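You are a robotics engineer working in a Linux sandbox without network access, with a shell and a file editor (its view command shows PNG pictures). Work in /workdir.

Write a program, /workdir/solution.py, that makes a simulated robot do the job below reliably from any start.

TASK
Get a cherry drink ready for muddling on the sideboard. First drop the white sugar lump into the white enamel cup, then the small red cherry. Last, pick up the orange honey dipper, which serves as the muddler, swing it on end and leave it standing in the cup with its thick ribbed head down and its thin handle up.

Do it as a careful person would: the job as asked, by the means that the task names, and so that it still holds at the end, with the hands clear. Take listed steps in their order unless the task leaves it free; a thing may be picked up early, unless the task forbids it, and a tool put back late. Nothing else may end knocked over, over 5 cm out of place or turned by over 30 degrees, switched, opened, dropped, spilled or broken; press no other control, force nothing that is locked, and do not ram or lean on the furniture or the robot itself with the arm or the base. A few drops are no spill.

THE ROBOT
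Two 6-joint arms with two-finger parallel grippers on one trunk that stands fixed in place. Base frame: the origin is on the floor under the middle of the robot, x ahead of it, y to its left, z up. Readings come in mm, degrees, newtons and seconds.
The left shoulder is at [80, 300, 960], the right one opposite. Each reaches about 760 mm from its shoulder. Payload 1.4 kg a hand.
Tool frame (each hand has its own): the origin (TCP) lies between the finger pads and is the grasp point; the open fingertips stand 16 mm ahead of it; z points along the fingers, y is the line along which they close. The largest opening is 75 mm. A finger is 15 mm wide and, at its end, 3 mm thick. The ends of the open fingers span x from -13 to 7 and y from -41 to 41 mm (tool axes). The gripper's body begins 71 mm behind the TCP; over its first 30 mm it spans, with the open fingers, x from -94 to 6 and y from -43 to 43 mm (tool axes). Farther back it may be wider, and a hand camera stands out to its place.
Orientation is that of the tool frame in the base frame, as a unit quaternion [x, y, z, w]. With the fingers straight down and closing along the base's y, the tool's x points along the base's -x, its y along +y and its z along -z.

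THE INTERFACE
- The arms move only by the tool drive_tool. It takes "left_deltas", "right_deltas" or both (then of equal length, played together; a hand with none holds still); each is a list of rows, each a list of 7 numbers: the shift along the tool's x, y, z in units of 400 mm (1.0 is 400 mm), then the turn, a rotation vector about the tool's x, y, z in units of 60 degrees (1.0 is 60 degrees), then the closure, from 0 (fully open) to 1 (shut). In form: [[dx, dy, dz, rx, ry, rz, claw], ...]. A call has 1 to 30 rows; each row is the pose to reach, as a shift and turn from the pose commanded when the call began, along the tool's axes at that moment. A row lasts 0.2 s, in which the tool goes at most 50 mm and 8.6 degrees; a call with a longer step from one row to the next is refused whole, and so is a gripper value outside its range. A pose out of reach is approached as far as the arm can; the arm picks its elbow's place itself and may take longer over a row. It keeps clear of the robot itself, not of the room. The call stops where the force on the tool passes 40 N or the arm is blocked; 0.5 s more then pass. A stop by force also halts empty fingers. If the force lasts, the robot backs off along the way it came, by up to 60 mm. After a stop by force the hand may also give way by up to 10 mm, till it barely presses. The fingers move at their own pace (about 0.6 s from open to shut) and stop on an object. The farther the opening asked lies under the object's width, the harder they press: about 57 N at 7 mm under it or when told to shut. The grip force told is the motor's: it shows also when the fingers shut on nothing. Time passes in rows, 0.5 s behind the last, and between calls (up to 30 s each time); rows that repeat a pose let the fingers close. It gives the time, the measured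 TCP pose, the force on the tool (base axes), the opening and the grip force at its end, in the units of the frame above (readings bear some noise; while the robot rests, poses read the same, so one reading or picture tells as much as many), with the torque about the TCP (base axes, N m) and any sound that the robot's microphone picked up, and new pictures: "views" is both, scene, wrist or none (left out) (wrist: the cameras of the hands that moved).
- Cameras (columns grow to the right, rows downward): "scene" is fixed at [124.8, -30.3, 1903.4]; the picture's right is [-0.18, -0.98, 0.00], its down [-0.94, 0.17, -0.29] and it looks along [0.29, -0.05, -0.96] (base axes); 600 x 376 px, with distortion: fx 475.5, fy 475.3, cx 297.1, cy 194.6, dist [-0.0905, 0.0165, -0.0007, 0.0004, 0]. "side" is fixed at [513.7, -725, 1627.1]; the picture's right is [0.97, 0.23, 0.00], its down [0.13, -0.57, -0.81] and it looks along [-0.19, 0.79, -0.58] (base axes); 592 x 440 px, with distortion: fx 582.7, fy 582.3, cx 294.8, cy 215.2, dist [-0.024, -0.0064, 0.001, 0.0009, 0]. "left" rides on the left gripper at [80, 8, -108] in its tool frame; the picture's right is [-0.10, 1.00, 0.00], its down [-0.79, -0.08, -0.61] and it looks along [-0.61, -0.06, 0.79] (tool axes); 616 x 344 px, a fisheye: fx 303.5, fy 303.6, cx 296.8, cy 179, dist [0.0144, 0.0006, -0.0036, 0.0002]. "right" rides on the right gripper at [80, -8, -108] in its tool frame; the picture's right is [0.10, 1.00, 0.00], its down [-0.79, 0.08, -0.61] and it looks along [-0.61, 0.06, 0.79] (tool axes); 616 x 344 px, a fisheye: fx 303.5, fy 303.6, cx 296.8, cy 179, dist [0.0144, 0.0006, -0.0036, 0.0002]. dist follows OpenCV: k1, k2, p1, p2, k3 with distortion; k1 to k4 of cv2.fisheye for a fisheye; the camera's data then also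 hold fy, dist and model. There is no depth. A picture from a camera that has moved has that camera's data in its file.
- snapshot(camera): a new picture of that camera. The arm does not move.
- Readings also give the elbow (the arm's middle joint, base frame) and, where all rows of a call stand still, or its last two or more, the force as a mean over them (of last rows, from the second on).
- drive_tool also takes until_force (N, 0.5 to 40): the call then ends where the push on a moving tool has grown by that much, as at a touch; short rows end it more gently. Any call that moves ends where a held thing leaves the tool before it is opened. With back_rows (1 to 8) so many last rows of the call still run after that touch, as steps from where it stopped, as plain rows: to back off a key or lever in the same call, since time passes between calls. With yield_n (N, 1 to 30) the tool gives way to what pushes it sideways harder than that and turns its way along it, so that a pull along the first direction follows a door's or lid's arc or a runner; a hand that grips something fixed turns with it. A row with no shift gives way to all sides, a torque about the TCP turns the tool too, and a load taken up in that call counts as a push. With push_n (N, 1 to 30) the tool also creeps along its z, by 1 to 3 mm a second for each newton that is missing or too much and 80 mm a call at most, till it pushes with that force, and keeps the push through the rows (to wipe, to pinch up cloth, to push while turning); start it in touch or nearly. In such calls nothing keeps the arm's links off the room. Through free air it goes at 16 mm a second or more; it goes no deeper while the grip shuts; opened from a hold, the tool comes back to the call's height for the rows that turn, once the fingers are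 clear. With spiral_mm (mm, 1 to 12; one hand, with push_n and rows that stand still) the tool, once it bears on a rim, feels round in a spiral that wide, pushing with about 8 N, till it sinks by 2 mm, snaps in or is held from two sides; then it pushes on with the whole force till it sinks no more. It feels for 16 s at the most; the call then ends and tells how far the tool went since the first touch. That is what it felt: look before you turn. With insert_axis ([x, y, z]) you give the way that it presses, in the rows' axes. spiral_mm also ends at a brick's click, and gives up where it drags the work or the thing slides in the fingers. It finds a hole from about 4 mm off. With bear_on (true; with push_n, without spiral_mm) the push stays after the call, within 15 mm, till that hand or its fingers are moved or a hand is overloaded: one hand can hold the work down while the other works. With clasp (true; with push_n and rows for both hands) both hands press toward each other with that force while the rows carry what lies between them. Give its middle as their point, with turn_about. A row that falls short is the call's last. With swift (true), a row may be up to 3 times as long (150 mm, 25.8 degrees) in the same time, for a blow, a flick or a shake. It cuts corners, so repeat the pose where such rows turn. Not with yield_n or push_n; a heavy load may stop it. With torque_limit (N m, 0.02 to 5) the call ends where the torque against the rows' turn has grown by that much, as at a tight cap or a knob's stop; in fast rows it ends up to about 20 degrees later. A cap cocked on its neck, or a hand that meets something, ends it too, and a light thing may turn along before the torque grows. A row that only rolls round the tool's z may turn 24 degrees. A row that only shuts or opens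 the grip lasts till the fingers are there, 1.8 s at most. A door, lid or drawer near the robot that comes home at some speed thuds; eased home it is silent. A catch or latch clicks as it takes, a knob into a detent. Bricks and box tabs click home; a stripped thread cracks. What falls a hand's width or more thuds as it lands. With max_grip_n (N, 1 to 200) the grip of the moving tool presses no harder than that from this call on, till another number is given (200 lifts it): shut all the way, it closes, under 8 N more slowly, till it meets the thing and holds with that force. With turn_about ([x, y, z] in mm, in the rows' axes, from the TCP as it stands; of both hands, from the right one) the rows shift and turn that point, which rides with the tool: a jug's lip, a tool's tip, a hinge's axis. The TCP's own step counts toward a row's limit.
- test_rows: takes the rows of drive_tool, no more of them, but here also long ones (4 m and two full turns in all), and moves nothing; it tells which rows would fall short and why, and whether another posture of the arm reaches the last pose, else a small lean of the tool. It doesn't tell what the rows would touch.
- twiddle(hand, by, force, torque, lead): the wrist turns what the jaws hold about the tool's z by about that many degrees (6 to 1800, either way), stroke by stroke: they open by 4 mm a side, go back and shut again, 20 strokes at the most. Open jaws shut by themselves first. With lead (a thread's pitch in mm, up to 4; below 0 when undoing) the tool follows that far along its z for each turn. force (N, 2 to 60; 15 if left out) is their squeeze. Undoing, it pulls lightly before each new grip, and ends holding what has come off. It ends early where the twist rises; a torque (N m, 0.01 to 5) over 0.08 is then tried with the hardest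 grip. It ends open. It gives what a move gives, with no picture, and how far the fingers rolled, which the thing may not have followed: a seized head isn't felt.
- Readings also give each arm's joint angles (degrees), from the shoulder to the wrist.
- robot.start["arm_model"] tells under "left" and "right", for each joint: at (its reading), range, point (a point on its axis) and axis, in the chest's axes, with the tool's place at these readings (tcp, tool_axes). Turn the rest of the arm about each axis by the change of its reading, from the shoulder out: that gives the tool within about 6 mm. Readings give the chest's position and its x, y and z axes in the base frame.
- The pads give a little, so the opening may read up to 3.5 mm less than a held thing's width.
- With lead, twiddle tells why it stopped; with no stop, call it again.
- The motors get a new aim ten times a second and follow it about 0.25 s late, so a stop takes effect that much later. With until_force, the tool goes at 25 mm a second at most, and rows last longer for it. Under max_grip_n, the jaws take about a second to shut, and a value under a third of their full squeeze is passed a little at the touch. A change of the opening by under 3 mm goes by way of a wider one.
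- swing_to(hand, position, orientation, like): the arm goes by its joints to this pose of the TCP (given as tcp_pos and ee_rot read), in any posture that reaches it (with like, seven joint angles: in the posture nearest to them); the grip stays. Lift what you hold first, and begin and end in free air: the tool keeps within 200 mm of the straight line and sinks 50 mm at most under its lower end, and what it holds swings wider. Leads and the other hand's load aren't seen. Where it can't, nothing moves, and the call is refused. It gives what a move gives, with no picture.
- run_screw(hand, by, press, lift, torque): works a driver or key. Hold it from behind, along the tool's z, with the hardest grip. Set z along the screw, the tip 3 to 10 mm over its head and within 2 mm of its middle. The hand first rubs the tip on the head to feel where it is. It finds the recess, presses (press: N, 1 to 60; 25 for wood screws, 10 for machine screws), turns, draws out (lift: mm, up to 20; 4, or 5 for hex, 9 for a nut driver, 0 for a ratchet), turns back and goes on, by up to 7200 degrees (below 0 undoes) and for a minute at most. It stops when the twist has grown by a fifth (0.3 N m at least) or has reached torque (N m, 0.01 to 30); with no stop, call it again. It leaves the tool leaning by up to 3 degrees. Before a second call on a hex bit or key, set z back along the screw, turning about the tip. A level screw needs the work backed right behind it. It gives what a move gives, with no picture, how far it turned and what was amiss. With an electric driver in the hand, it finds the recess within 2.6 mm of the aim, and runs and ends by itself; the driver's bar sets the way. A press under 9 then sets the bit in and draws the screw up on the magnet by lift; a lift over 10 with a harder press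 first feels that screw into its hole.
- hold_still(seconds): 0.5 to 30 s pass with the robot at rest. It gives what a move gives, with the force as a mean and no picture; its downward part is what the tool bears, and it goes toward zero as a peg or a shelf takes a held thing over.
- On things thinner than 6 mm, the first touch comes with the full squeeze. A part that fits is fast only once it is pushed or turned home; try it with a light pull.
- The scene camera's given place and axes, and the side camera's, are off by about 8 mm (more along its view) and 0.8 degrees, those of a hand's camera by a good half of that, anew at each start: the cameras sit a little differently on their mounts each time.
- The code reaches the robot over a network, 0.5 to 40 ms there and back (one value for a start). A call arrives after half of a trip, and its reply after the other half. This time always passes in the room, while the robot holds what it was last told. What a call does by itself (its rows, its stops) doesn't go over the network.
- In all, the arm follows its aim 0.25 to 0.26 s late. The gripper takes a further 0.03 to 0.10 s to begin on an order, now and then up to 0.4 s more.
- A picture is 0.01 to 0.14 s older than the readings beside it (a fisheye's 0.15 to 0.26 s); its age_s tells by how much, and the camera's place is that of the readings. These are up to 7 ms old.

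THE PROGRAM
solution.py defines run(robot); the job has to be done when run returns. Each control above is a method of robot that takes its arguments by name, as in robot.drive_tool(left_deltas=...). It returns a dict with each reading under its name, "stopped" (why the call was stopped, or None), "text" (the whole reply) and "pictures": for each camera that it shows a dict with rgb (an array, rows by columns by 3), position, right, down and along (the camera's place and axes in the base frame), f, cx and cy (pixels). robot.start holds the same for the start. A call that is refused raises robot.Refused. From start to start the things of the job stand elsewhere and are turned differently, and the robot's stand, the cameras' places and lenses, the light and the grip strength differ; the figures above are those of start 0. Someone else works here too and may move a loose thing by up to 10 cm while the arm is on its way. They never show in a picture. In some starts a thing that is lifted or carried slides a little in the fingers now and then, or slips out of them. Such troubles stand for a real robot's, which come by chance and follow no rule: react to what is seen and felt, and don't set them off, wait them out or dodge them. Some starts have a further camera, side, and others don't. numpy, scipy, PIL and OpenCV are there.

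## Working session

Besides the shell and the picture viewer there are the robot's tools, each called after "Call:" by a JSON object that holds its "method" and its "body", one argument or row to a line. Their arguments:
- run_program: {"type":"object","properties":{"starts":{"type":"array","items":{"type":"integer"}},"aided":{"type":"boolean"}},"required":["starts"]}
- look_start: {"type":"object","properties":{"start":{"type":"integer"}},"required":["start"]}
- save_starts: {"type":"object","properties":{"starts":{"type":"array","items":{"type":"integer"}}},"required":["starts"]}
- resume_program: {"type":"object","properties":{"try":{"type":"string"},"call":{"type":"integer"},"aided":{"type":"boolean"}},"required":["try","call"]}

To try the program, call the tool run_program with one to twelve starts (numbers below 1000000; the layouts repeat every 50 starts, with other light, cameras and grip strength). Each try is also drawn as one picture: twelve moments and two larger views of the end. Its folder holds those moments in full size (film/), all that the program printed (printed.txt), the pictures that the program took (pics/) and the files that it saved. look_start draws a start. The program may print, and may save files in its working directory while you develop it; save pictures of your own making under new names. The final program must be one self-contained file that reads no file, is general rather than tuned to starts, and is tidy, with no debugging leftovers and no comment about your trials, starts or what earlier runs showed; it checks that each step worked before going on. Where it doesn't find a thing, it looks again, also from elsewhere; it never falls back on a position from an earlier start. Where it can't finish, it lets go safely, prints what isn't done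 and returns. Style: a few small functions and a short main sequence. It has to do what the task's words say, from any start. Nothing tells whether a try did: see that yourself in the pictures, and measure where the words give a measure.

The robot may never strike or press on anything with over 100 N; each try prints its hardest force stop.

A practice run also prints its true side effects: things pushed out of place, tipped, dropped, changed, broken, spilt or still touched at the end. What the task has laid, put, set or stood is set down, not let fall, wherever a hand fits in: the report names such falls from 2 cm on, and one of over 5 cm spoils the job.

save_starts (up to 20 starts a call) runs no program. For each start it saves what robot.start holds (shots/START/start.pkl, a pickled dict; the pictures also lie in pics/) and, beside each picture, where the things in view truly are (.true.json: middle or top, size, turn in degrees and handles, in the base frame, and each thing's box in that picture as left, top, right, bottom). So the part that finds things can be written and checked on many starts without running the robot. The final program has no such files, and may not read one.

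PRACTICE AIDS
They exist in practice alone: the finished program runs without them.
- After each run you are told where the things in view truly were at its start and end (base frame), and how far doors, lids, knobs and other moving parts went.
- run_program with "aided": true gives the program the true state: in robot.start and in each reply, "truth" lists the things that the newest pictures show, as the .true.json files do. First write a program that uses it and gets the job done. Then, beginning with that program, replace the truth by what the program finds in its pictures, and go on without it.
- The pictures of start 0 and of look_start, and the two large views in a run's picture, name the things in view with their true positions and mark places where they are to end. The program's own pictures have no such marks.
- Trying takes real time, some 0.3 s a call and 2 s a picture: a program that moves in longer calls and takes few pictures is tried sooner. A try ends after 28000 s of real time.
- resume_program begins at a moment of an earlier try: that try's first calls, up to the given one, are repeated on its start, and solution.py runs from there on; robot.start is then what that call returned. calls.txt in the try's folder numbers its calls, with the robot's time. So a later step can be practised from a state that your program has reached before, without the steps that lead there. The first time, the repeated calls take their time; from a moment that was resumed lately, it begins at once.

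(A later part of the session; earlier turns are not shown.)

```bash
cd /workdir && wc -l dev/p*.py && cat dev/build.sh && grep -n "force" dev/p5_plan.py | head -40
```

```text
  201 dev/p1_geo.py
  294 dev/p2_see.py
   68 dev/p3_map.py
  214 dev/p4_arm.py
  289 dev/p5_plan.py
  313 dev/p6_job.py
   82 dev/p9_dbg.py
 1461 total
#!/bin/sh
cd /workdir/dev
if [ "$1" = dbg ]; then cat p[1-6]_*.py p9_dbg.py > ../solution.py; else cat p[1-6]_*.py > ../solution.py; fi
python3 -c "exec(open('/workdir/solution.py').read())" && wc -l ../solution.py
10:Site = namedtuple("Site", "along width opening depth skews force cost", defaults=[0])
11:HANDLE_END = Site(along=61, width=9.4, opening=28, depth=8, skews=(0, 0), force=40)
13:    SUGAR: [Site(along=0, width=22, opening=52, depth=0, skews=(0, 90), force=14)],
14:    CHERRY: [Site(along=0, width=22, opening=50, depth=4, skews=(0, 90), force=12)],
15:    CUP: [Site(along=0, width=3, opening=32, depth=14, skews=(0, 90), force=15)],
17:             Site(along=0, width=31, opening=60, depth=7, skews=(0, 40), force=25),
18:             Site(along=-14, width=31, opening=60, depth=7, skews=(0, 40), force=25, cost=1),
19:             Site(along=0, width=52, opening=75, depth=-12, skews=(70, 90), force=25, cost=2)],  # on the head's faces
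```

```bash
cd /workdir && cat dev/p5_plan.py
```

```text
# ---------------------------------------------------------------- planning

HOVER = 92.0  # the height from which a hand comes down on a thing
DETOUR = 8.0  # the cost of setting a thing down on its way and gripping it anew, the first time
PAD_TIP, PAD_AXIS = np.array([0.5, 0, 16]), np.array([0.375, 0, 0.927])  # the middle line of the wedge-shaped pads

# Where a thing is gripped, and how: `skews` are the angles that the pads may make with its length.
Site = namedtuple("Site", "along width opening depth skews force cost", defaults=[0])
HANDLE_END = Site(along=61, width=9.4, opening=28, depth=8, skews=(0, 0), force=40)
SITES = {
    SUGAR: [Site(along=0, width=22, opening=52, depth=0, skews=(0, 90), force=14)],
    CHERRY: [Site(along=0, width=22, opening=50, depth=4, skews=(0, 90), force=12)],
    CUP: [Site(along=0, width=3, opening=32, depth=14, skews=(0, 90), force=15)],
    DIPPER: [HANDLE_END,
             Site(along=0, width=31, opening=60, depth=7, skews=(0, 40), force=25),
             Site(along=-14, width=31, opening=60, depth=7, skews=(0, 40), force=25, cost=1),
             Site(along=0, width=52, opening=75, depth=-12, skews=(70, 90), force=25, cost=2)],  # on the head's faces
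}
Grip = namedtuple("Grip", "cost hand site pose thing direct")  # the poses of the hand and of the thing it takes


def separation(start, end):
    """How far two poses are apart, a degree counting as a millimetre."""
    change = difference(start, end)
    return max(np.linalg.norm(change[:3]), np.linalg.norm(change[3:]))


def line(start, end, step):
    change = difference(start, end)
    count = int(min(max(np.linalg.norm(change[:3]) / step, np.linalg.norm(change[3:]) / 5), 29)) + 1
    return [nudged(start, change * (i + 1) / count) for i in range(count)]


def within_reach(hand, poses):
    """The poses, with the fingers swung forward and drawn toward the arm's base as far as it takes."""
    for _ in range(60):
        base, _, elbow, pitch = np.moveaxis(joints_for(hand, poses)[..., :4], -1, 0)
        stretched, awkward = elbow < 22, (elbow < 22) | (pitch > 94)
        if not awkward.any():
            break
        swung = turn("z", base) @ turn("y", -1.0 * awkward) @ turn("z", -base) @ poses
        poses = placed(swung, poses[..., :3, 3] - 2 * stretched[..., None] * turn("z", base)[..., :3, 0])
    return poses


def drawn_in(hand, poses):
    """The poses, those at full stretch a few millimetres nearer to the arm's base."""
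    base, _, elbow = joints_for(hand, poses)[:, :3].T
    return placed(poses, poses[:, :3, 3] - np.clip(10 - elbow / 2, 0, 6)[:, None] * turn("z", base)[:, :3, 0])


def lifted(hand, poses, points, height):
    """The nearest poses within reach that have these points of the tool above a height."""
    for _ in range(3):
        lack = height - apply(poses, points)[..., 2].min(-1)
        poses = within_reach(hand, shift(z=np.maximum(lack, 0)) @ poses)
    return poses


def arc(hand, start, goal, points, height):
    """The way from pose to pose by the joints, with these points of the tool kept above a height."""
    poses = pose_at(hand, np.linspace(joints_for(hand, start), joints_for(hand, goal), 200))
    poses, path = lifted(hand, poses, points, height), [start]
    for pose in poses:
        change = difference(path[-1], pose)
        if np.linalg.norm(change[:3]) > 28 or np.linalg.norm(change[3:]) > 5.5:
            path += line(path[-1], pose, 40) if len(path) == 1 else [pose]
    return path[1:] + [poses[-1]]


def raised(hand, poses, height):
    """The poses drawn back by a height, midway between straight up and the way the fingers came."""
    across = poses[..., :3, 1]
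    away = UP - across * across[..., 2:] - poses[..., :3, 2]
    return within_reach(hand, placed(poses, poses[..., :3, 3] + away * height / away[..., 2:]))


def strain(hand, poses):
    """How near the poses bring an arm to its limits: 0 is at ease, infinite is beyond them."""
    joints = joints_for(hand, poses)
    room = np.minimum(joints - JOINT_RANGE[0], JOINT_RANGE[1] - joints).min(-1)
    wrists, idle = apply(poses, [[-44, 0, -166]])[..., 0, :2], home(OTHER[hand])[:2]
    cramped = np.linalg.norm(poses[..., :2, 3] - arm_base(hand)[:2], axis=-1) < 240
    cramped |= np.linalg.norm(poses[..., :2, 3] - idle, axis=-1) < 240
    cramped |= np.linalg.norm(wrists - idle * [1.3, 0.8], axis=-1) < 215
    return np.where((room > 0) & ~cramped, (np.maximum(26 - room, 0) / 16) ** 2 + np.maximum(7 - room, 0), np.inf)


def cup_gap(cell, points, hollow=True):
    """How far points are from the cup's wall or, if it does not count as hollow, from all of it."""
    x, y, z = np.moveaxis(points - cell.map.pose(CUP)[:3, 3], -1, 0)
    out = np.hypot(x, y) - np.interp(z, (-35, 35), (31, 38.5))
    return np.hypot(out if hollow else np.maximum(out, 0), np.maximum(z - 35, 0))


def surroundings(cell, besides):
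    """Points on the clutter and on the things that rest on the sideboard, but for the cup and one more thing."""
    things = [apply(cell.map.pose(name), SURFACES[name]) for name in cell.map.resting if name not in (besides, CUP)]
    return np.vstack([cell.clutter(), *things])


def obstacles(cell, besides, *more):
    """A function that tells how far points are from the surroundings of a thing and from the cup."""
    tree = cKDTree(np.vstack([surroundings(cell, besides), *more]))

    def gaps(points):
        return np.minimum(tree.query(points, distance_upper_bound=20)[0], cup_gap(cell, points, besides == CUP))

    return gaps


def crowding(gaps, poses, points, comfort=20):
    """How near these points of the tool come to the obstacles, and how far they stick out beside the robot."""
    points = apply(poses, points)
    gap = gaps(points).min(-1)
    outside = (abs(points[..., 1]) * (points[..., 0] > 180)).max(-1) - 340
    cost = (3 * np.maximum(comfort - gap, 0) / comfort) ** 2 + np.maximum(outside, 0) / 15
    return np.where((gap > 4) & (points[..., 2].min(-1) > TABLE - 3), cost, np.inf)


def approach(hand, gaps, poses, opening):
    """How crowded the way down to these poses is."""
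    points = np.vstack(hand_parts(hand, opening))
    way = [poses] + [raised(hand, poses, height) for height in (20, 45, 70, HOVER)]
    return np.max([crowding(gaps, above, points) for above in way], axis=0) + strain(hand, way[-1]) / 10


def cheapest(costs, more_cost):
    """The least total cost and its index; the costly part is only worked out where it can matter."""
    best, order = (np.inf, 0), np.argsort(costs)
    for batch in np.split(order, range(60, len(order), 60)):
        if not len(batch) or costs[batch[0]] >= best[0]:
            break
        totals = costs[batch] + more_cost(batch)
        best = min(best, (totals.min(), batch[totals.argmin()]))
    return best


def length_axis(name, pose):
    return pose[:3, 2] if name == DIPPER else pose[:3, 1 if abs(pose[2, 1]) < 0.7 else 0]


def footing(name, pose):
    """The level frame at a thing's middle, with x along its length if it lies."""
    return shift(*pose[:3, 3]) @ turn("z", 0 if on_end(name, pose) else heading(length_axis(name, pose)))


def grips(hand, name, site, pose):
    """Ways to grip a resting thing, in its level frame, and how awkward they are."""
    yaws = np.arange(0, 360, 10 if name == DIPPER else 15)
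    if name == CUP:  # one finger on either side of its wall
        yaw, tilt, side = grid(yaws, np.arange(10, 67, 4), (-1, 1))
        wall = turn("z", yaw) @ shift((tilt - 22) / 3, 37 * side, 35 - site.depth)
        return wall @ attitude(0, tilt, -6 * side) @ shift(*-PAD_TIP), ((tilt - 22) / 20) ** 2
    if on_end(name, pose):
        yaw, tilt, bank = grid(yaws, np.arange(40, 93, 4), [0])
        poses, costs = shift(z=site.along), ((tilt - 75) / 45) ** 2
    else:
        skews, around_axis = abs(wrapped(yaws, 180)), name == DIPPER and site.skews[0] == 0
        banks = np.arange(-40, 41, 5) if around_axis else np.arange(-16, 17, 8)
        yaw, tilt, bank = grid(yaws[skews == np.clip(skews, *site.skews)], np.r_[-32:52:4, 52:59:2], banks)
        poses, costs = shift(site.along), ((tilt - 15) / 45) ** 2 + (bank / (25 if around_axis else 8)) ** 2 + site.cost
        costs += ((wrapped(yaw, 90) / 20) ** 2 + 0.3 * (abs(wrapped(yaw, 180)) > 45)) * (name != CHERRY)
    beyond = np.maximum(tilt - 30, 0) / 4 * (name != DIPPER)  # slanted pads only cover what lies behind their tips
    poses = poses @ turn("z", yaw) @ shift(beyond) @ attitude(0, tilt, bank) @ shift(*-PAD_TIP)
    points = np.vstack(hand_parts(hand, site.opening))
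    heights, sink = apply(poses, points)[..., 2] + pose[2, 3] - TABLE - 1, np.maximum(-poses[:, 2, :3] @ PAD_AXIS, 0.01)
    deepest, safe = [(heights - doubt * np.linalg.norm(points - PAD_TIP, axis=1)).min(1) / sink for doubt in (0, 0.035)]
    depth = np.minimum(np.maximum(safe, np.minimum(deepest, site.depth - 1)), site.depth + 6)
    costs += (np.maximum(site.depth - safe, 0) / 3) ** 2
    fits = depth > site.depth - 5
    return (poses @ shift(*np.outer(PAD_AXIS, depth)))[fits], costs[fits]


def over_rim(poses):
    return shift(z=RIM + 30 - poses[..., 2, 3]) @ poses


def best_drop(cell, hand, name, opening):
    """The cost and the pose for letting go as deep in the cup as the fingers fit, the cherry beside the sugar."""
    cup = cell.map.pose(CUP)[:3, 3]
    yaws = heading(cup - arm_base(hand)) + np.arange(-30, 31, 15)
    yaw, tilt, far, z = grid(yaws, np.arange(10, 76, 5), (-7, 0, 6, 12), np.arange(916, 966, 6))
    poses = shift(*cup[:2], z) @ turn("z", yaw) @ shift(far) @ attitude(0, tilt) @ shift(*4 * PAD_AXIS - PAD_TIP)
    points = np.vstack(hand_parts(hand, opening))
    costs = (z - 916) / 8 + abs(far - (12 if name == SUGAR else -7)) / 5
    costs += strain(hand, poses) + strain(hand, over_rim(poses)) / 2
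    cost, best = cheapest(costs, lambda batch: crowding(partial(cup_gap, cell), poses[batch], points, 14))
    return cost, poses[best]


def best_stands(cell, hand, held):
    """For poses of the dipper in a hand, the costs and the hand's poses for standing it in the cup."""
    stand = shift(*cell.map.pose(CUP)[:2, 3], FLOOR + HEAD)
    poses = stand @ turn("z", np.arange(0, 360, 8)) @ np.linalg.inv(held)[:, None]
    costs = (strain(hand, poses) + strain(hand, shift(z=RIM + 12 - FLOOR) @ poses)) / 2
    costs, poses = costs.min(1), poses[np.arange(len(held)), costs.argmin(1)]
    return costs + crowding(partial(cup_gap, cell), poses, np.vstack(hand_parts(hand, 16))), poses


def ways_to_cup(cell, hand, name, site, pose):
    """The grips in a resting thing's level frame, their costs, and the cost of going on to the cup with each."""
    poses, costs = grips(hand, name, site, pose)
    if name in (SUGAR, CHERRY):
        onward = best_drop(cell, hand, name, 32)[0] / 3
    elif site == HANDLE_END:
        held = np.linalg.inv(footing(name, pose) @ poses) @ pose
        stands = [best_stands(cell, hand, turn("y", slip) @ held)[0] for slip in (0, -7, 7)]
        onward = np.minimum(np.max(stands, axis=0), stands[0] + 6)
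    else:
        onward = np.inf
    return poses, costs, np.broadcast_to(onward, costs.shape)


def best_grip(cell, name):
    """The best grip: one that goes on to the cup, or else one to set the thing down in a handier place."""
    pose, options = cell.map.pose(name), []
    detour = DETOUR * (1 + sum(not tried.direct for tried in cell.tried if tried.site in SITES[name]))
    for site in SITES[name][:1 if on_end(name, pose) else None]:
        head = [apply(pose, SHAPES[DIPPER][0])] if site == HANDLE_END else []
        gaps = obstacles(cell, name, *head)
        for hand in HANDS:
            poses, costs, onward = ways_to_cup(cell, hand, name, site, pose)
            poses = drawn_in(hand, footing(name, pose) @ poses)
            costs += strain(hand, poses) + np.minimum(onward, detour)
            for tried in cell.tried:
                costs += 3 * (tried.hand == hand) * (abs(poses - tried.pose) < [0.3, 0.3, 0.3, 15]).all((1, 2))
            cost, best = cheapest(costs, lambda batch: approach(hand, gaps, poses[batch], site.opening))
            options.append(Grip(cost, hand, site, poses[best], pose, onward[best] < detour))
    return min(options, key=lambda option: option.cost)


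def choose_grip(cell, name):
    grip = best_grip(cell, name)
    if np.isinf(grip.cost):
        raise Setback(f"no hand can get at the {name}")
    return grip


def best_cup_place(cell, name):
    """The place for the cup, close to its own, that best clears the way to a thing, if any does."""
    trial, options = copy(cell), []
    trial.map = deepcopy(cell.map)
    for place in apply(cell.cup_home, rings((36, 0))[::2]):
        trial.map.put(CUP, shift(*place), 1)
        if place[0] > cell.front + 50 and (cup_gap(trial, surroundings(cell, CUP), hollow=False) > 6).all():
            options.append((best_grip(trial, name).cost, place))
    cost, place = min(options, key=lambda option: option[0], default=(np.inf, None))
    return place if np.isfinite(cost) else None


def handy_places(cell, rest):
    """The cost and the hand's pose for setting the load down in this posture, so that a hand can take it on."""
    hand, name, held, grip = cell.load
    site, gaps = SITES[name][0], obstacles(cell, name)
    x, y, yaw = grid(cell.front + np.arange(60, 211, 25), np.arange(-210, 211, 30), np.arange(0, 360, 15))
    places = shift(x, y, rest[2, 3]) @ turn("z", yaw)
    poses = places @ np.linalg.inv(footing(name, rest)) @ rest @ np.linalg.inv(held)
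    fall = max(TABLE - apply(poses[0], np.vstack(hand_parts(hand, grip.site.opening)))[:, 2].min(), 0)
    poses = shift(z=fall) @ poses  # a load that has slid in the fingers may not come all the way down
    onward, takers = 12 + x / 50, poses.copy()
    reachable = np.flatnonzero(np.isfinite(strain(hand, poses)))
    for taker in HANDS:
        takes, costs, to_cup = ways_to_cup(cell, taker, name, site, rest)
        few = np.argsort(costs + to_cup)[:100]
        takes = places[reachable, None] @ takes[few]
        totals = (costs + to_cup)[few] + strain(taker, takes)
        better = totals.min(1) < onward[reachable]
        onward[reachable[better]], takers[reachable[better]] = totals.min(1)[better], takes[better, totals.argmin(1)[better]]

    def room(batch):
        roomy = crowding(gaps, places[batch], SURFACES[CUP][::9] * [2, 1, 0] + [20, 0, 0])
        return roomy + approach(hand, gaps, poses[batch], grip.site.opening) + approach(hand, gaps, takers[batch], site.opening)

    near_edge = np.maximum(cell.front + 135 - x, 0) / 40
    cost, best = cheapest(onward + strain(hand, poses) + near_edge, room)
    return cost + (fall / 8) ** 2, poses[best]


def choose_handier_place(cell):
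    """The hand's pose for setting its load down: as it lay or, where that is handier, on end."""
    _, name, _, grip = cell.load
    rests = [grip.thing] + [shift(z=TABLE + HEAD)] * (grip.site == HANDLE_END)
    cost, pose = min((handy_places(cell, rest) for rest in rests), key=lambda option: option[0])
    if np.isinf(cost):
        raise Setback(f"there is no place to set the {name} down")
    return pose
```

```bash
cd /workdir && cat dev/p6_job.py
```

```text
# ---------------------------------------------------------------- the job

def park(cell, hand):
    """Take a hand out of the way, its camera turned to the cup; with a load it stays low over the sideboard."""
    sight = cell.map.pose(CUP)[:3, 3] - home(hand)
    dip = np.degrees(np.arctan2(-sight[2] - 130, np.linalg.norm(sight[:2]) + 35))
    pose = shift(*home(hand)) @ attitude(np.clip(heading(sight), -55, 55), 68 - dip) @ WRIST_TO_TCP
    if cell.holds(hand):
        pose = viewpoint(hand, np.array([cell.front + 150, 220 * SIDE[hand], TABLE]), -25 * SIDE[hand])
    if separation(cell.pose(hand), pose) > 16:
        cell.opening[hand] = 75 * (not cell.holds(hand))
        cell.travel(hand, pose)


def viewpoint(hand, point, swing=0, tilt=25, aside=0):
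    """A pose from which a hand's camera sees a point on the sideboard."""
    bearing = heading(point - arm_base(hand)) + swing
    pose = shift(*point[:2], 1005) @ turn("z", bearing) @ shift(-25 - tilt, aside) @ attitude(0, tilt)
    return within_reach(hand, pose)


def calibrate(cell, hand):
    """Find how a hand's camera sits, from its fingertips against the wall."""
    offsets, cell.opening[hand] = [], 75
    for yaw, z in ((15, 1050), (30, 1070), (0, 1080), (40, 1100), (20, 1120)):
        cell.travel(hand, shift(430, 230 * SIDE[hand], z) @ attitude(-yaw * SIDE[hand], 58))
        tips = (FINGERTIP + [0, cell.width(hand) / 2, 0]) * [[1, 1, 1], [1, -1, 1]]
        offset = fingertip_offset(cell.view(hand)[0], apply(cell.pose(hand), tips))
        if offset is not None:
            offsets.append(offset @ cell.pose(hand)[:3, :3])
            if any(np.linalg.norm(offsets[-1] - other) < 1.5 for other in offsets[:-1]):
                break
    cell.camera_offset[hand] = offsets[-1] if offsets else np.zeros(3)


def bring_in(cell, hand):
    """Let the other hand watch, and let the map learn this arm's errors from a few viewpoints."""
    park(cell, OTHER[hand])
    if hand not in cell.learnt:
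        middle = np.mean([cell.map.pose(name)[:3, 3] for name in cell.map.resting] or [(550, 0, TABLE)], axis=0)
        for swing, tilt in ((0, 30), (-35, 10), (35, 20)):
            cell.travel(hand, viewpoint(hand, middle, swing * SIDE[hand], tilt) @ shift(z=-20))
            cell.look(hand)
            cell.edges.append(front_edge(cell.views[hand]))
        cell.front = np.clip(np.median(cell.edges), WORK_AREA[0, 0], cell.map.pose(CUP)[0, 3] - 20)
        cell.learnt.add(hand)
        for name in SHAPES:
            if cell.map.pose(name)[0, 3] < cell.front - 25:
                cell.forget(name)


def look_at(cell, point):
    hand = HANDS[int(point[1] < 0)]
    bring_in(cell, hand)
    cell.travel(hand, viewpoint(hand, point, tilt=10))
    return cell.look(hand)


def is_found(cell, name, confirmed):
    """Whether a thing has been found. What only one picture has shown is checked from close by."""
    place = cell.map.pose(name)[:3, 3]
    if name not in confirmed | cell.missing and name not in look_at(cell, place):
        cell.forget(name)
    return name not in cell.missing


def search(cell, name, everywhere=True):
    """Make sure that a thing is on the map, looking for it from more and more places."""
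    if name not in cell.missing:
        return True
    for hand in HANDS:
        park(cell, hand)
    if is_found(cell, name, cell.look("scene", *HANDS)):
        return True
    places = [(cell.front + x, y * side, TABLE) for side in (1, -1) for x, y in ((130, 200), (330, 220), (330, 20), (130, 20))]
    return everywhere and any(is_found(cell, name, look_at(cell, place)) for place in np.array(places))


def followed(cell, name, grip):
    """A grip, shifted along with the thing since it was planned."""
    pose = cell.map.pose(name)
    slip = (pose - grip.thing)[:3] @ [0, 0, grip.site.along, 1]
    if name in cell.missing or np.linalg.norm(slip) > 15 or abs(length_axis(name, pose) @ length_axis(name, grip.thing)) < 0.96:
        raise Setback(f"the {name} is not where it was")
    goal = shift(*slip) @ grip.pose
    if np.isinf(approach(grip.hand, obstacles(cell, name), goal, grip.site.opening)):
        raise Setback(f"the way to the {name} is no longer clear")
    return grip._replace(pose=goal, thing=pose)


def take_hold(cell, name):
    """Come down on a thing while keeping it in sight, and close the fingers."""
    bring_in(cell, choose_grip(cell, name).hand)
    plan = choose_grip(cell, name)
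    hand, site = plan.hand, plan.site
    bring_in(cell, hand)
    cell.tried.append(plan)
    cell.opening[hand] = site.opening
    cell.travel(hand, raised(hand, plan.pose, HOVER))
    confirmed = cell.look("scene", hand)
    for height in (48, 20, 8):
        cell.reach(hand, raised(hand, followed(cell, name, plan).pose, height), 3 + height / 12)
        confirmed |= cell.look(hand)
        if name not in confirmed:
            cell.missing.add(name)
    grip = followed(cell, name, plan)
    cell.reach(hand, grip.pose, 2)
    cell.set_opening(hand, 0, max_grip_n=site.force)
    return grip


def pick_up(cell, name):
    grip = take_hold(cell, name)
    if not cell.grips(grip.hand, grip.site):
        raise Setback(f"the fingers missed the {name}")
    cell.load = Load(grip.hand, name, np.linalg.inv(grip.pose) @ grip.thing, grip)
    del cell.map.resting[name]
    cell.in_cup.pop(name, None)
    cell.rise(grip.hand)


def make_way(cell, name):
    """Take a closer look at a thing that no hand can get at and, if that helps, slide the cup a little aside."""
    look_at(cell, cell.map.pose(name)[:3, 3])
    if cell.missing & {name, CUP} or np.isfinite(best_grip(cell, name).cost):
        return None
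    if cell.cup_home is None:
        cell.cup_home = cell.map.pose(CUP)
    place = best_cup_place(cell, name)
    if place is None:
        return False
    grip = take_hold(cell, CUP)
    cell.reach(grip.hand, shift(*place - grip.thing[:3, 3]) @ cell.pose(grip.hand), 4, 5)
    cell.relax(grip.hand)
    cell.set_opening(grip.hand, grip.site.opening)
    cell.map.put(CUP, shift(*place), 8)
    cell.rise(grip.hand)
    return None


def unload(cell, on_purpose):
    """Note that the load has left the fingers; near the cup, it may have gone in."""
    hand, name, held, _ = cell.load
    if np.linalg.norm((cell.pose(hand) @ held - cell.map.pose(CUP))[:2, 3]) < (30 if on_purpose else 120):
        cell.in_cup[name] = on_purpose
    cell.load = None
    cell.forget(name)


def let_go(cell, opening):
    hand = cell.load.hand
    unload(cell, True)
    cell.set_opening(hand, opening)


def set_down(cell):
    """Put the load where it can be gripped better."""
    hand, name, held, grip = cell.load
    goal = choose_handier_place(cell)
    bring_in(cell, hand)
    cell.travel(hand, raised(hand, goal, HOVER))
    cell.look("scene", *HANDS)
    if separation(held, cell.load.pose) > 25 or np.isinf(approach(hand, obstacles(cell, name), goal, grip.site.opening)):
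        raise Setback(f"the place for the {name} will not do after all")
    for height in (45, 22):
        cell.reach(hand, shift(z=height) @ goal, 6)
    cell.lower(hand, shift(z=-3) @ goal)
    let_go(cell, grip.site.opening)
    cell.map.put(name, goal @ held, 10)
    cell.rise(hand)


def sight_cup(cell, tilt):
    hand, cup = cell.load.hand, cell.map.pose(CUP)[:3, 3]
    bring_in(cell, hand)
    cell.travel(hand, viewpoint(hand, cup, tilt=tilt, aside=-65 * np.sign(cup[1])))
    check_cup(cell, cup, "scene")
    return cell.map.pose(CUP)[:3, 3]


def check_cup(cell, place, *cameras):
    confirmed = cell.look(*cameras, cell.load.hand, OTHER[cell.load.hand])
    if CUP not in confirmed or np.linalg.norm(cell.map.pose(CUP)[:3, 3] - place) > 15:
        cell.missing.add(CUP)
        raise Setback("the cup is not where it was")


def drop_in(cell):
    hand, cup = cell.load.hand, sight_cup(cell, 25)
    opening = cell.width(hand) + 10
    cost, goal = best_drop(cell, hand, cell.load.name, opening)
    if np.isinf(cost):
        return set_down(cell)
    cell.travel(hand, over_rim(goal))
    cell.reach(hand, over_rim(goal), 6)
    check_cup(cell, cup)
    goal = shift(*cell.map.pose(CUP)[:3, 3] - cup) @ goal
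    cell.reach(hand, over_rim(goal), 4)
    cell.reach(hand, goal, 4, 10)
    let_go(cell, opening)
    cell.reach(hand, over_rim(goal), 12, 10)


def stand_in(cell):
    hand, cup = cell.load.hand, sight_cup(cell, 35)
    for attempt in range(5):
        (cost,), (goal,) = best_stands(cell, hand, cell.load.pose[None])
        if np.isinf(cost):
            return set_down(cell)
        gate = shift(z=RIM + 16 - FLOOR) @ goal
        if attempt and separation(cell.pose(hand), gate) < 12:
            break
        cell.travel(hand, gate)
        cell.reach(hand, gate, 5)
        check_cup(cell, cup)
    else:
        raise Setback("the honey dipper does not stay put in the fingers")
    cell.reach(hand, gate, 4)
    beside = shift(*-14 * cell.cherry_side) @ goal
    cell.reach(hand, shift(z=44) @ goal, 7, 10)
    cell.reach(hand, shift(z=36) @ beside, 5, 6)
    cell.lower(hand, beside)
    let_go(cell, 50)
    cell.follow(hand, line(cell.pose(hand), within_reach(hand, shift(z=35) @ cell.pose(hand) @ shift(z=-45)), 10))


def is_in_cup(cell, name):
    """Check that what went down at the cup lies nowhere else, and that the dipper's handle shows above it."""
    if name not in cell.in_cup or search(cell, name, everywhere=not cell.in_cup[name]):
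        return False
    if CUP in cell.missing:
        raise Setback("the cup is not where it was")
    if name == DIPPER:
        for hand in HANDS:
            park(cell, hand)
        above = [apply(cell.map.pose(CUP), ABOVE_CUP)]
        if any((yellow_within(cell.view(hand)[0], above) > 0.15).sum() < 10 for hand in HANDS):
            return False
    cell.missing.discard(name)
    return True


def recover(cell):
    """See what is still held, and lift the hands clear."""
    if cell.load:
        cell.call("hold_still", seconds=1.5)
        if not cell.grips(cell.load.hand, cell.load.grip.site):
            unload(cell, False)
    for hand in HANDS:
        if cell.opening[hand] == 0 and not cell.holds(hand):
            cell.set_opening(hand, cell.width(hand) + 15)
        cell.rise(hand)


def persist(step, cell, *arguments):
    """Repeat a step, each time from a safe state, until it tells whether it has succeeded."""
    for _ in range(20):
        try:
            recover(cell)
            outcome = step(cell, *arguments)
            if outcome is not None:
                return outcome
        except (Setback, ValueError) as setback:
            print(f"Trying again: {setback}.")
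    return False


def get_ready(cell):
    for hand in HANDS:
        calibrate(cell, hand)
    return True


def put_in_cup(cell, name):
    """Take a thing one stage nearer to the cup. Gives True once it is in, False if it cannot be done."""
    if not search(cell, CUP):
        return False
    if is_in_cup(cell, name):
        return True
    if not cell.load:
        if not search(cell, name):
            return False
        if np.isinf(best_grip(cell, name).cost):
            return make_way(cell, name)
        pick_up(cell, name)
    if not cell.load.grip.direct:
        set_down(cell)
    elif name == DIPPER:
        stand_in(cell)
    else:
        drop_in(cell)
    return None


def stand_back(cell):
    """Set down whatever is still held, and take the hands away."""
    if cell.load:
        set_down(cell)
    for hand in HANDS:
        park(cell, hand)
    return True


def run(robot):
    cell = Cell(robot)
    persist(get_ready, cell)
    for name in (SUGAR, CHERRY, DIPPER):
        if not persist(put_in_cup, cell, name):
            print(f"Not done: the {name} is not in the cup.")
            break
    persist(stand_back, cell)
```

```bash
cd /workdir && cat dev/p4_arm.py && cat dev/p3_map.py
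```

```text
# ---------------------------------------------------------------- the robot

class Setback(Exception):
    """A step did not work out; it may be tried again."""


Load = namedtuple("Load", "hand name pose grip")  # a thing in a hand, its pose in the tool frame, how it was taken


class Cell:
    """The robot, with what it has learnt of itself and of the things."""

    def __init__(self, robot):
        self.robot, self.state, self.map = robot, dict(robot.start), Map()
        self.opening = dict.fromkeys(HANDS, 75.0)
        self.aim = {hand: self.joints(hand) for hand in HANDS}  # the joint angles that are commanded
        self.camera_offset, self.learnt = {}, set()
        self.pale, self.bare = np.zeros((2,) + CELLS.shape[:2], bool)
        self.front, self.edges = WORK_AREA[0, 0], []  # the sideboard's front edge, and where pictures had it
        self.views, self.tried = {}, []  # the latest picture of each camera, and the grips tried so far
        self.load, self.missing = None, set(SHAPES)
        self.in_cup = {}  # the things believed to be in the cup, and whether they were let go there on purpose
        self.cherry_side = np.zeros(2)  # the way from the cup's axis to the cherry in it
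        self.cup_home = None  # where the cup stood, if it had to be shifted

    def read(self, hand):
        pose = shift(*self.state[hand + "_tcp_pos"])
        pose[:3, :3] = Rotation.from_quat(self.state[hand + "_ee_rot"]).as_matrix()
        return pose

    def pose(self, hand):
        return self.map.true(hand, self.read(hand))

    def width(self, hand):
        return self.state[hand + "_gripper_width"]

    def holds(self, hand):
        return self.load is not None and self.load.hand == hand

    def grips(self, hand, site):
        return abs(self.width(hand) - site.width) < site.width / 2 + 1

    def ceiling(self):
        """The height above which a hand may travel."""
        standing = DIPPER in self.in_cup or DIPPER in self.map.resting and on_end(DIPPER, self.map.pose(DIPPER))
        return RIM + (75 if standing else 24)

    def forget(self, name):
        self.map.resting.pop(name, None)
        self.missing.add(name)

    def carried(self, hand):
        """Points all over a hand and wherever its load may hang, in the tool frame."""
        parts = hand_parts(hand, self.width(hand))
        if self.holds(hand):
            swings = (-35, 0, 35) if self.load.grip.site == HANDLE_END else (0,)
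            parts += [apply(slipped(self.load.pose, swing), SURFACES[self.load.name]) for swing in swings]
        return np.vstack(parts)

    def joints(self, hand):
        return joints_for(hand, self.read(hand))

    def call(self, control, **arguments):
        try:
            self.state.update(getattr(self.robot, control)(**arguments))
        except self.robot.Refused as refusal:
            raise Setback(refusal)

    def drive(self, hand, path, **options):
        """Move a hand through these poses, a row each. Tells why it was stopped, if it was."""
        before, moves = self.joints(hand), joints_for(hand, np.array(path)) - joints_for(hand, self.pose(hand))
        aims = np.clip(self.aim[hand] + moves, *JOINT_RANGE)
        steps = np.linalg.inv(pose_at(hand, self.aim[hand])) @ pose_at(hand, aims)
        turns = Rotation.from_matrix(steps[:, :3, :3]).as_rotvec(degrees=True)
        rows = np.c_[steps[:, :3, 3] / 400, turns / 60, np.full(len(steps), 1 - self.opening[hand] / 75)]
        self.call("drive_tool", **{hand + "_deltas": rows.tolist()}, **options)
        self.aim[hand] = self.joints(hand) if self.state["stopped"] else aims[-1]
        self.map.loosen(hand, 0.05 * np.sqrt(abs(self.joints(hand) - before)))
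        return self.state["stopped"]

    def restate_aim(self, hand):
        """Give an arm its aim outright, since rows only ever add to it."""
        aim = pose_at(hand, self.aim[hand])
        self.call("swing_to", hand=hand, position=aim[:3, 3].tolist(), like=list(self.state[hand + "_joint angles"]),
                  orientation=Rotation.from_matrix(aim[:3, :3]).as_quat().tolist())

    def follow(self, hand, path, **options):
        stopped = self.drive(hand, path, **options)
        if stopped:
            raise Setback(stopped)
        if self.holds(hand) and not self.grips(hand, self.load.grip.site):
            raise Setback(f"the {self.load.name} has slipped out")

    def reach(self, hand, goal, tolerance=4.0, step=20):
        """Go straight to a pose and make up for what the soft joints fall short, unless the hand is held up."""
        for gain in (1, 0.8, 0.8, 0.6):
            start = self.pose(hand)
            if separation(start, goal) < tolerance:
                return
            self.follow(hand, line(start, nudged(start, gain * difference(start, goal)), step))
            if separation(self.read(hand), pose_at(hand, self.aim[hand])) > 45:
                self.relax(hand)
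                raise Setback(f"the {hand} hand is held up")

    def lower(self, hand, goal):
        """Lower a load till it bears on something, and leave it there with hardly any push."""
        self.follow(hand, line(self.pose(hand), goal, 6))
        self.relax(hand)

    def relax(self, hand):
        """Take back most of the command that the hand has not followed."""
        lead = self.aim[hand] - self.joints(hand)
        self.follow(hand, line(self.pose(hand), pose_at(hand, joints_for(hand, self.pose(hand)) - 0.7 * lead), 20))

    def rise(self, hand):
        """Lift a hand till it is above everything on the sideboard."""
        start = self.pose(hand)
        goal = lifted(hand, start, self.carried(hand), self.ceiling() + 5)
        if goal[2, 3] > start[2, 3] + 15:
            self.follow(hand, line(start, goal, 20))
            self.reach(hand, goal, 16)

    def travel(self, hand, goal):
        """Swing a hand over everything to a pose, or to the lowest safe one above it."""
        self.rise(hand)
        self.restate_aim(hand)
        for _ in range(3):
            path = arc(hand, self.pose(hand), goal, self.carried(hand), self.ceiling())
            self.follow(hand, path[:30])
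            if len(path) <= 30:
                return self.reach(hand, path[-1], 12)

    def set_opening(self, hand, opening, **options):
        self.opening[hand] = float(np.clip(opening, 0, 75))
        self.drive(hand, [self.pose(hand)], **options)

    def view(self, camera):
        """A new picture, and its camera's true pose as a function of the filter's state."""
        if camera in HANDS:
            self.call("hold_still", seconds=0.5)
        self.call("snapshot", camera=camera)
        picture = self.state["pictures"][camera]
        told = shift(*picture["position"])
        told[:3, :3] = np.transpose([picture["right"], picture["down"], picture["along"]])
        read = self.read(camera) if camera in HANDS else told
        mount = shift(*self.camera_offset.get(camera, np.zeros(3))) @ np.linalg.inv(read) @ told

        def camera_pose(x):
            return self.map.true(camera, read, x) @ mount

        view = View(picture, camera_pose(self.map.x))
        for hand in HANDS:
            parts = [apply(self.pose(hand), part) for part in hand_parts(hand, self.width(hand))]
            for part in parts[:3] if camera == hand else parts + links(hand, self.pose(hand)) * (camera == "scene"):
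                view.hide(part)
        return view, camera_pose

    def look(self, *cameras):
        """Bring the map up to date with new pictures; gives the things that are seen where expected."""
        confirmed, views = set(), {camera: self.view(camera) for camera in cameras}
        if self.load and self.load.grip.site == HANDLE_END and set(HANDS) <= set(views):
            held = match_held([views[hand][0] for hand in HANDS], self.pose(self.load.hand), self.load.pose)
            self.load = self.load._replace(pose=held)
        for camera, (view, camera_pose) in views.items():
            view.pose = camera_pose(self.map.x)
            if self.load:
                view.hide_thing(self.load.name, self.pose(self.load.hand) @ self.load.pose)
            for name in sorted(self.map.resting, key=lambda name: view.range_to(self.map.pose(name))):
                if self.track(name, view, camera_pose):
                    confirmed.add(name)
                view.pose = camera_pose(self.map.x)
                if name not in self.missing:
                    view.hide_thing(name, self.map.pose(name))
            if DIPPER in self.in_cup:
                view.hide(apply(self.map.pose(CUP), ABOVE_CUP))
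            for name in sorted(self.missing):
                seen = detect(view, name, self.front)
                if seen:
                    self.map.sighted(name, seen, view, camera_pose)
                    self.missing.discard(name)
                    view.hide_thing(name, seen.pose)
            pale, bare = pale_and_bare(view)
            self.pale |= pale & (camera == "scene")
            self.bare |= bare
            self.views[camera] = view
        return confirmed

    def clutter(self):
        """Columns of points over the pale patches that no picture has shown to be wood."""
        cells = CELLS[binary_opening(self.pale & ~self.bare, np.ones((3, 3)))]
        cells = cells[(cells[:, 0] > self.front - 20) | (abs(cells[:, 1]) > 220)]
        return np.vstack([cells + [0, 0, z] for z in (-10, 0, 10, 20, 30)])

    def track(self, name, view, camera_pose):
        """Look for a thing where it should be, and note it as missing if that place is bare."""
        expected = self.map.pose(name)
        if visible(view, name, expected) > 0.55:
            seen = match(view, name, expected, 36 if view.fisheye else 12)
            shown = visible(view, name, seen.pose)
            if seen.support > LEAST_SUPPORT[name] and shown > 0.45 and has_colour(view, name, seen.pose):
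                if view.fisheye and view.range_to(expected) > 270:  # too flat a view to tell how it is turned
                    seen = seen._replace(pose=placed(expected, seen.pose[:3, 3]))
                if name == CUP and not view.fisheye and shown > 0.9:
                    self.cherry_side = cherry_side(view, seen.pose)
                self.missing.discard(name)
                return self.map.sighted(name, seen, view, camera_pose)
            if name == CUP and wood_around(view, name, expected) > 0.65:
                self.missing.add(name)
        if is_bare(view, name, expected):
            self.missing.add(name)
        return False



# ---------------------------------------------------------------- what is where

class Map:
    """A Kalman filter over the arms' joint errors, the scene camera's errors and the things' places."""

    SLOTS = {"left": slice(0, 6), "right": slice(6, 12), "scene": slice(12, 18),
             SUGAR: slice(18, 21), CHERRY: slice(21, 24), CUP: slice(24, 27), DIPPER: slice(27, 30)}

    def __init__(self):
        self.x = np.r_[np.zeros(18), [600, 0, 925] * 4]
        self.cov = np.diag(np.r_[[1.5] * 12, [9] * 3, [0.7] * 3, [0] * 12] ** 2)
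        self.resting = {}  # the things known to rest on the sideboard, with their orientations

    def true(self, part, read, x=None):
        """The true pose of a hand or of the scene camera that is read at this pose."""
        error = (self.x if x is None else x)[self.SLOTS[part]]
        if part not in HANDS:
            return nudged(read, error)
        joints = joints_for(part, read)
        return pose_at(part, joints + error) @ np.linalg.inv(pose_at(part, joints)) @ read

    def pose(self, name):
        return placed(self.resting.get(name, np.eye(4)), self.x[self.SLOTS[name]])

    def put(self, name, pose, doubt):
        """Forget where a thing was, and believe it near this pose."""
        slot = self.SLOTS[name]
        self.resting[name] = pose
        self.x[slot] = [pose[0, 3], pose[1, 3], resting_height(name, pose)]
        self.cov[slot] = self.cov[:, slot] = 0
        self.cov[slot, slot] = np.diag([doubt, doubt, 0.5]) ** 2

    def loosen(self, part, spread):
        self.cov[self.SLOTS[part], self.SLOTS[part]] += np.diag(np.square(spread))

    def update(self, predict, measured, noise):
        """Take in a measurement, unless it is too far from what predict(x) expects."""
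        expected = predict(self.x)
        slopes = np.transpose([predict(self.x + step) - expected for step in np.eye(len(self.x)) / 100]) * 100
        weight = np.linalg.inv(slopes @ self.cov @ slopes.T + noise)
        surprise = measured - expected
        if surprise @ weight @ surprise > 25:
            return False
        gain = self.cov @ slopes.T @ weight
        self.x += gain @ surprise
        self.cov -= gain @ slopes @ self.cov
        return True

    def sighted(self, name, seen, view, camera_pose):
        """Take in a sighting from a camera whose pose is camera_pose(x). Tells if the thing is where it was."""
        slot, distance = self.SLOTS[name], view.range_to(seen.pose)
        local = apply(np.linalg.inv(view.pose), [seen.pose[:3, 3]])[0]
        across = (0.5 + 0.002 * distance) / seen.support * (1.5 if name == CHERRY else 1)
        noise = across**2 * np.eye(3) + np.outer(local, local) * (0.012 + distance / 15000 if name == CUP else 0.2) ** 2

        def predict(x):
            return apply(np.linalg.inv(camera_pose(x)), [x[slot]])[0]

        if name in self.resting:
            self.resting[name], self.x[slot][2] = seen.pose, resting_height(name, seen.pose)
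            self.loosen(name, [0.3, 0.3, 0])
            if self.update(predict, local, noise):
                return True
        self.put(name, seen.pose, 60)
        self.update(predict, local, noise)
        return False
```

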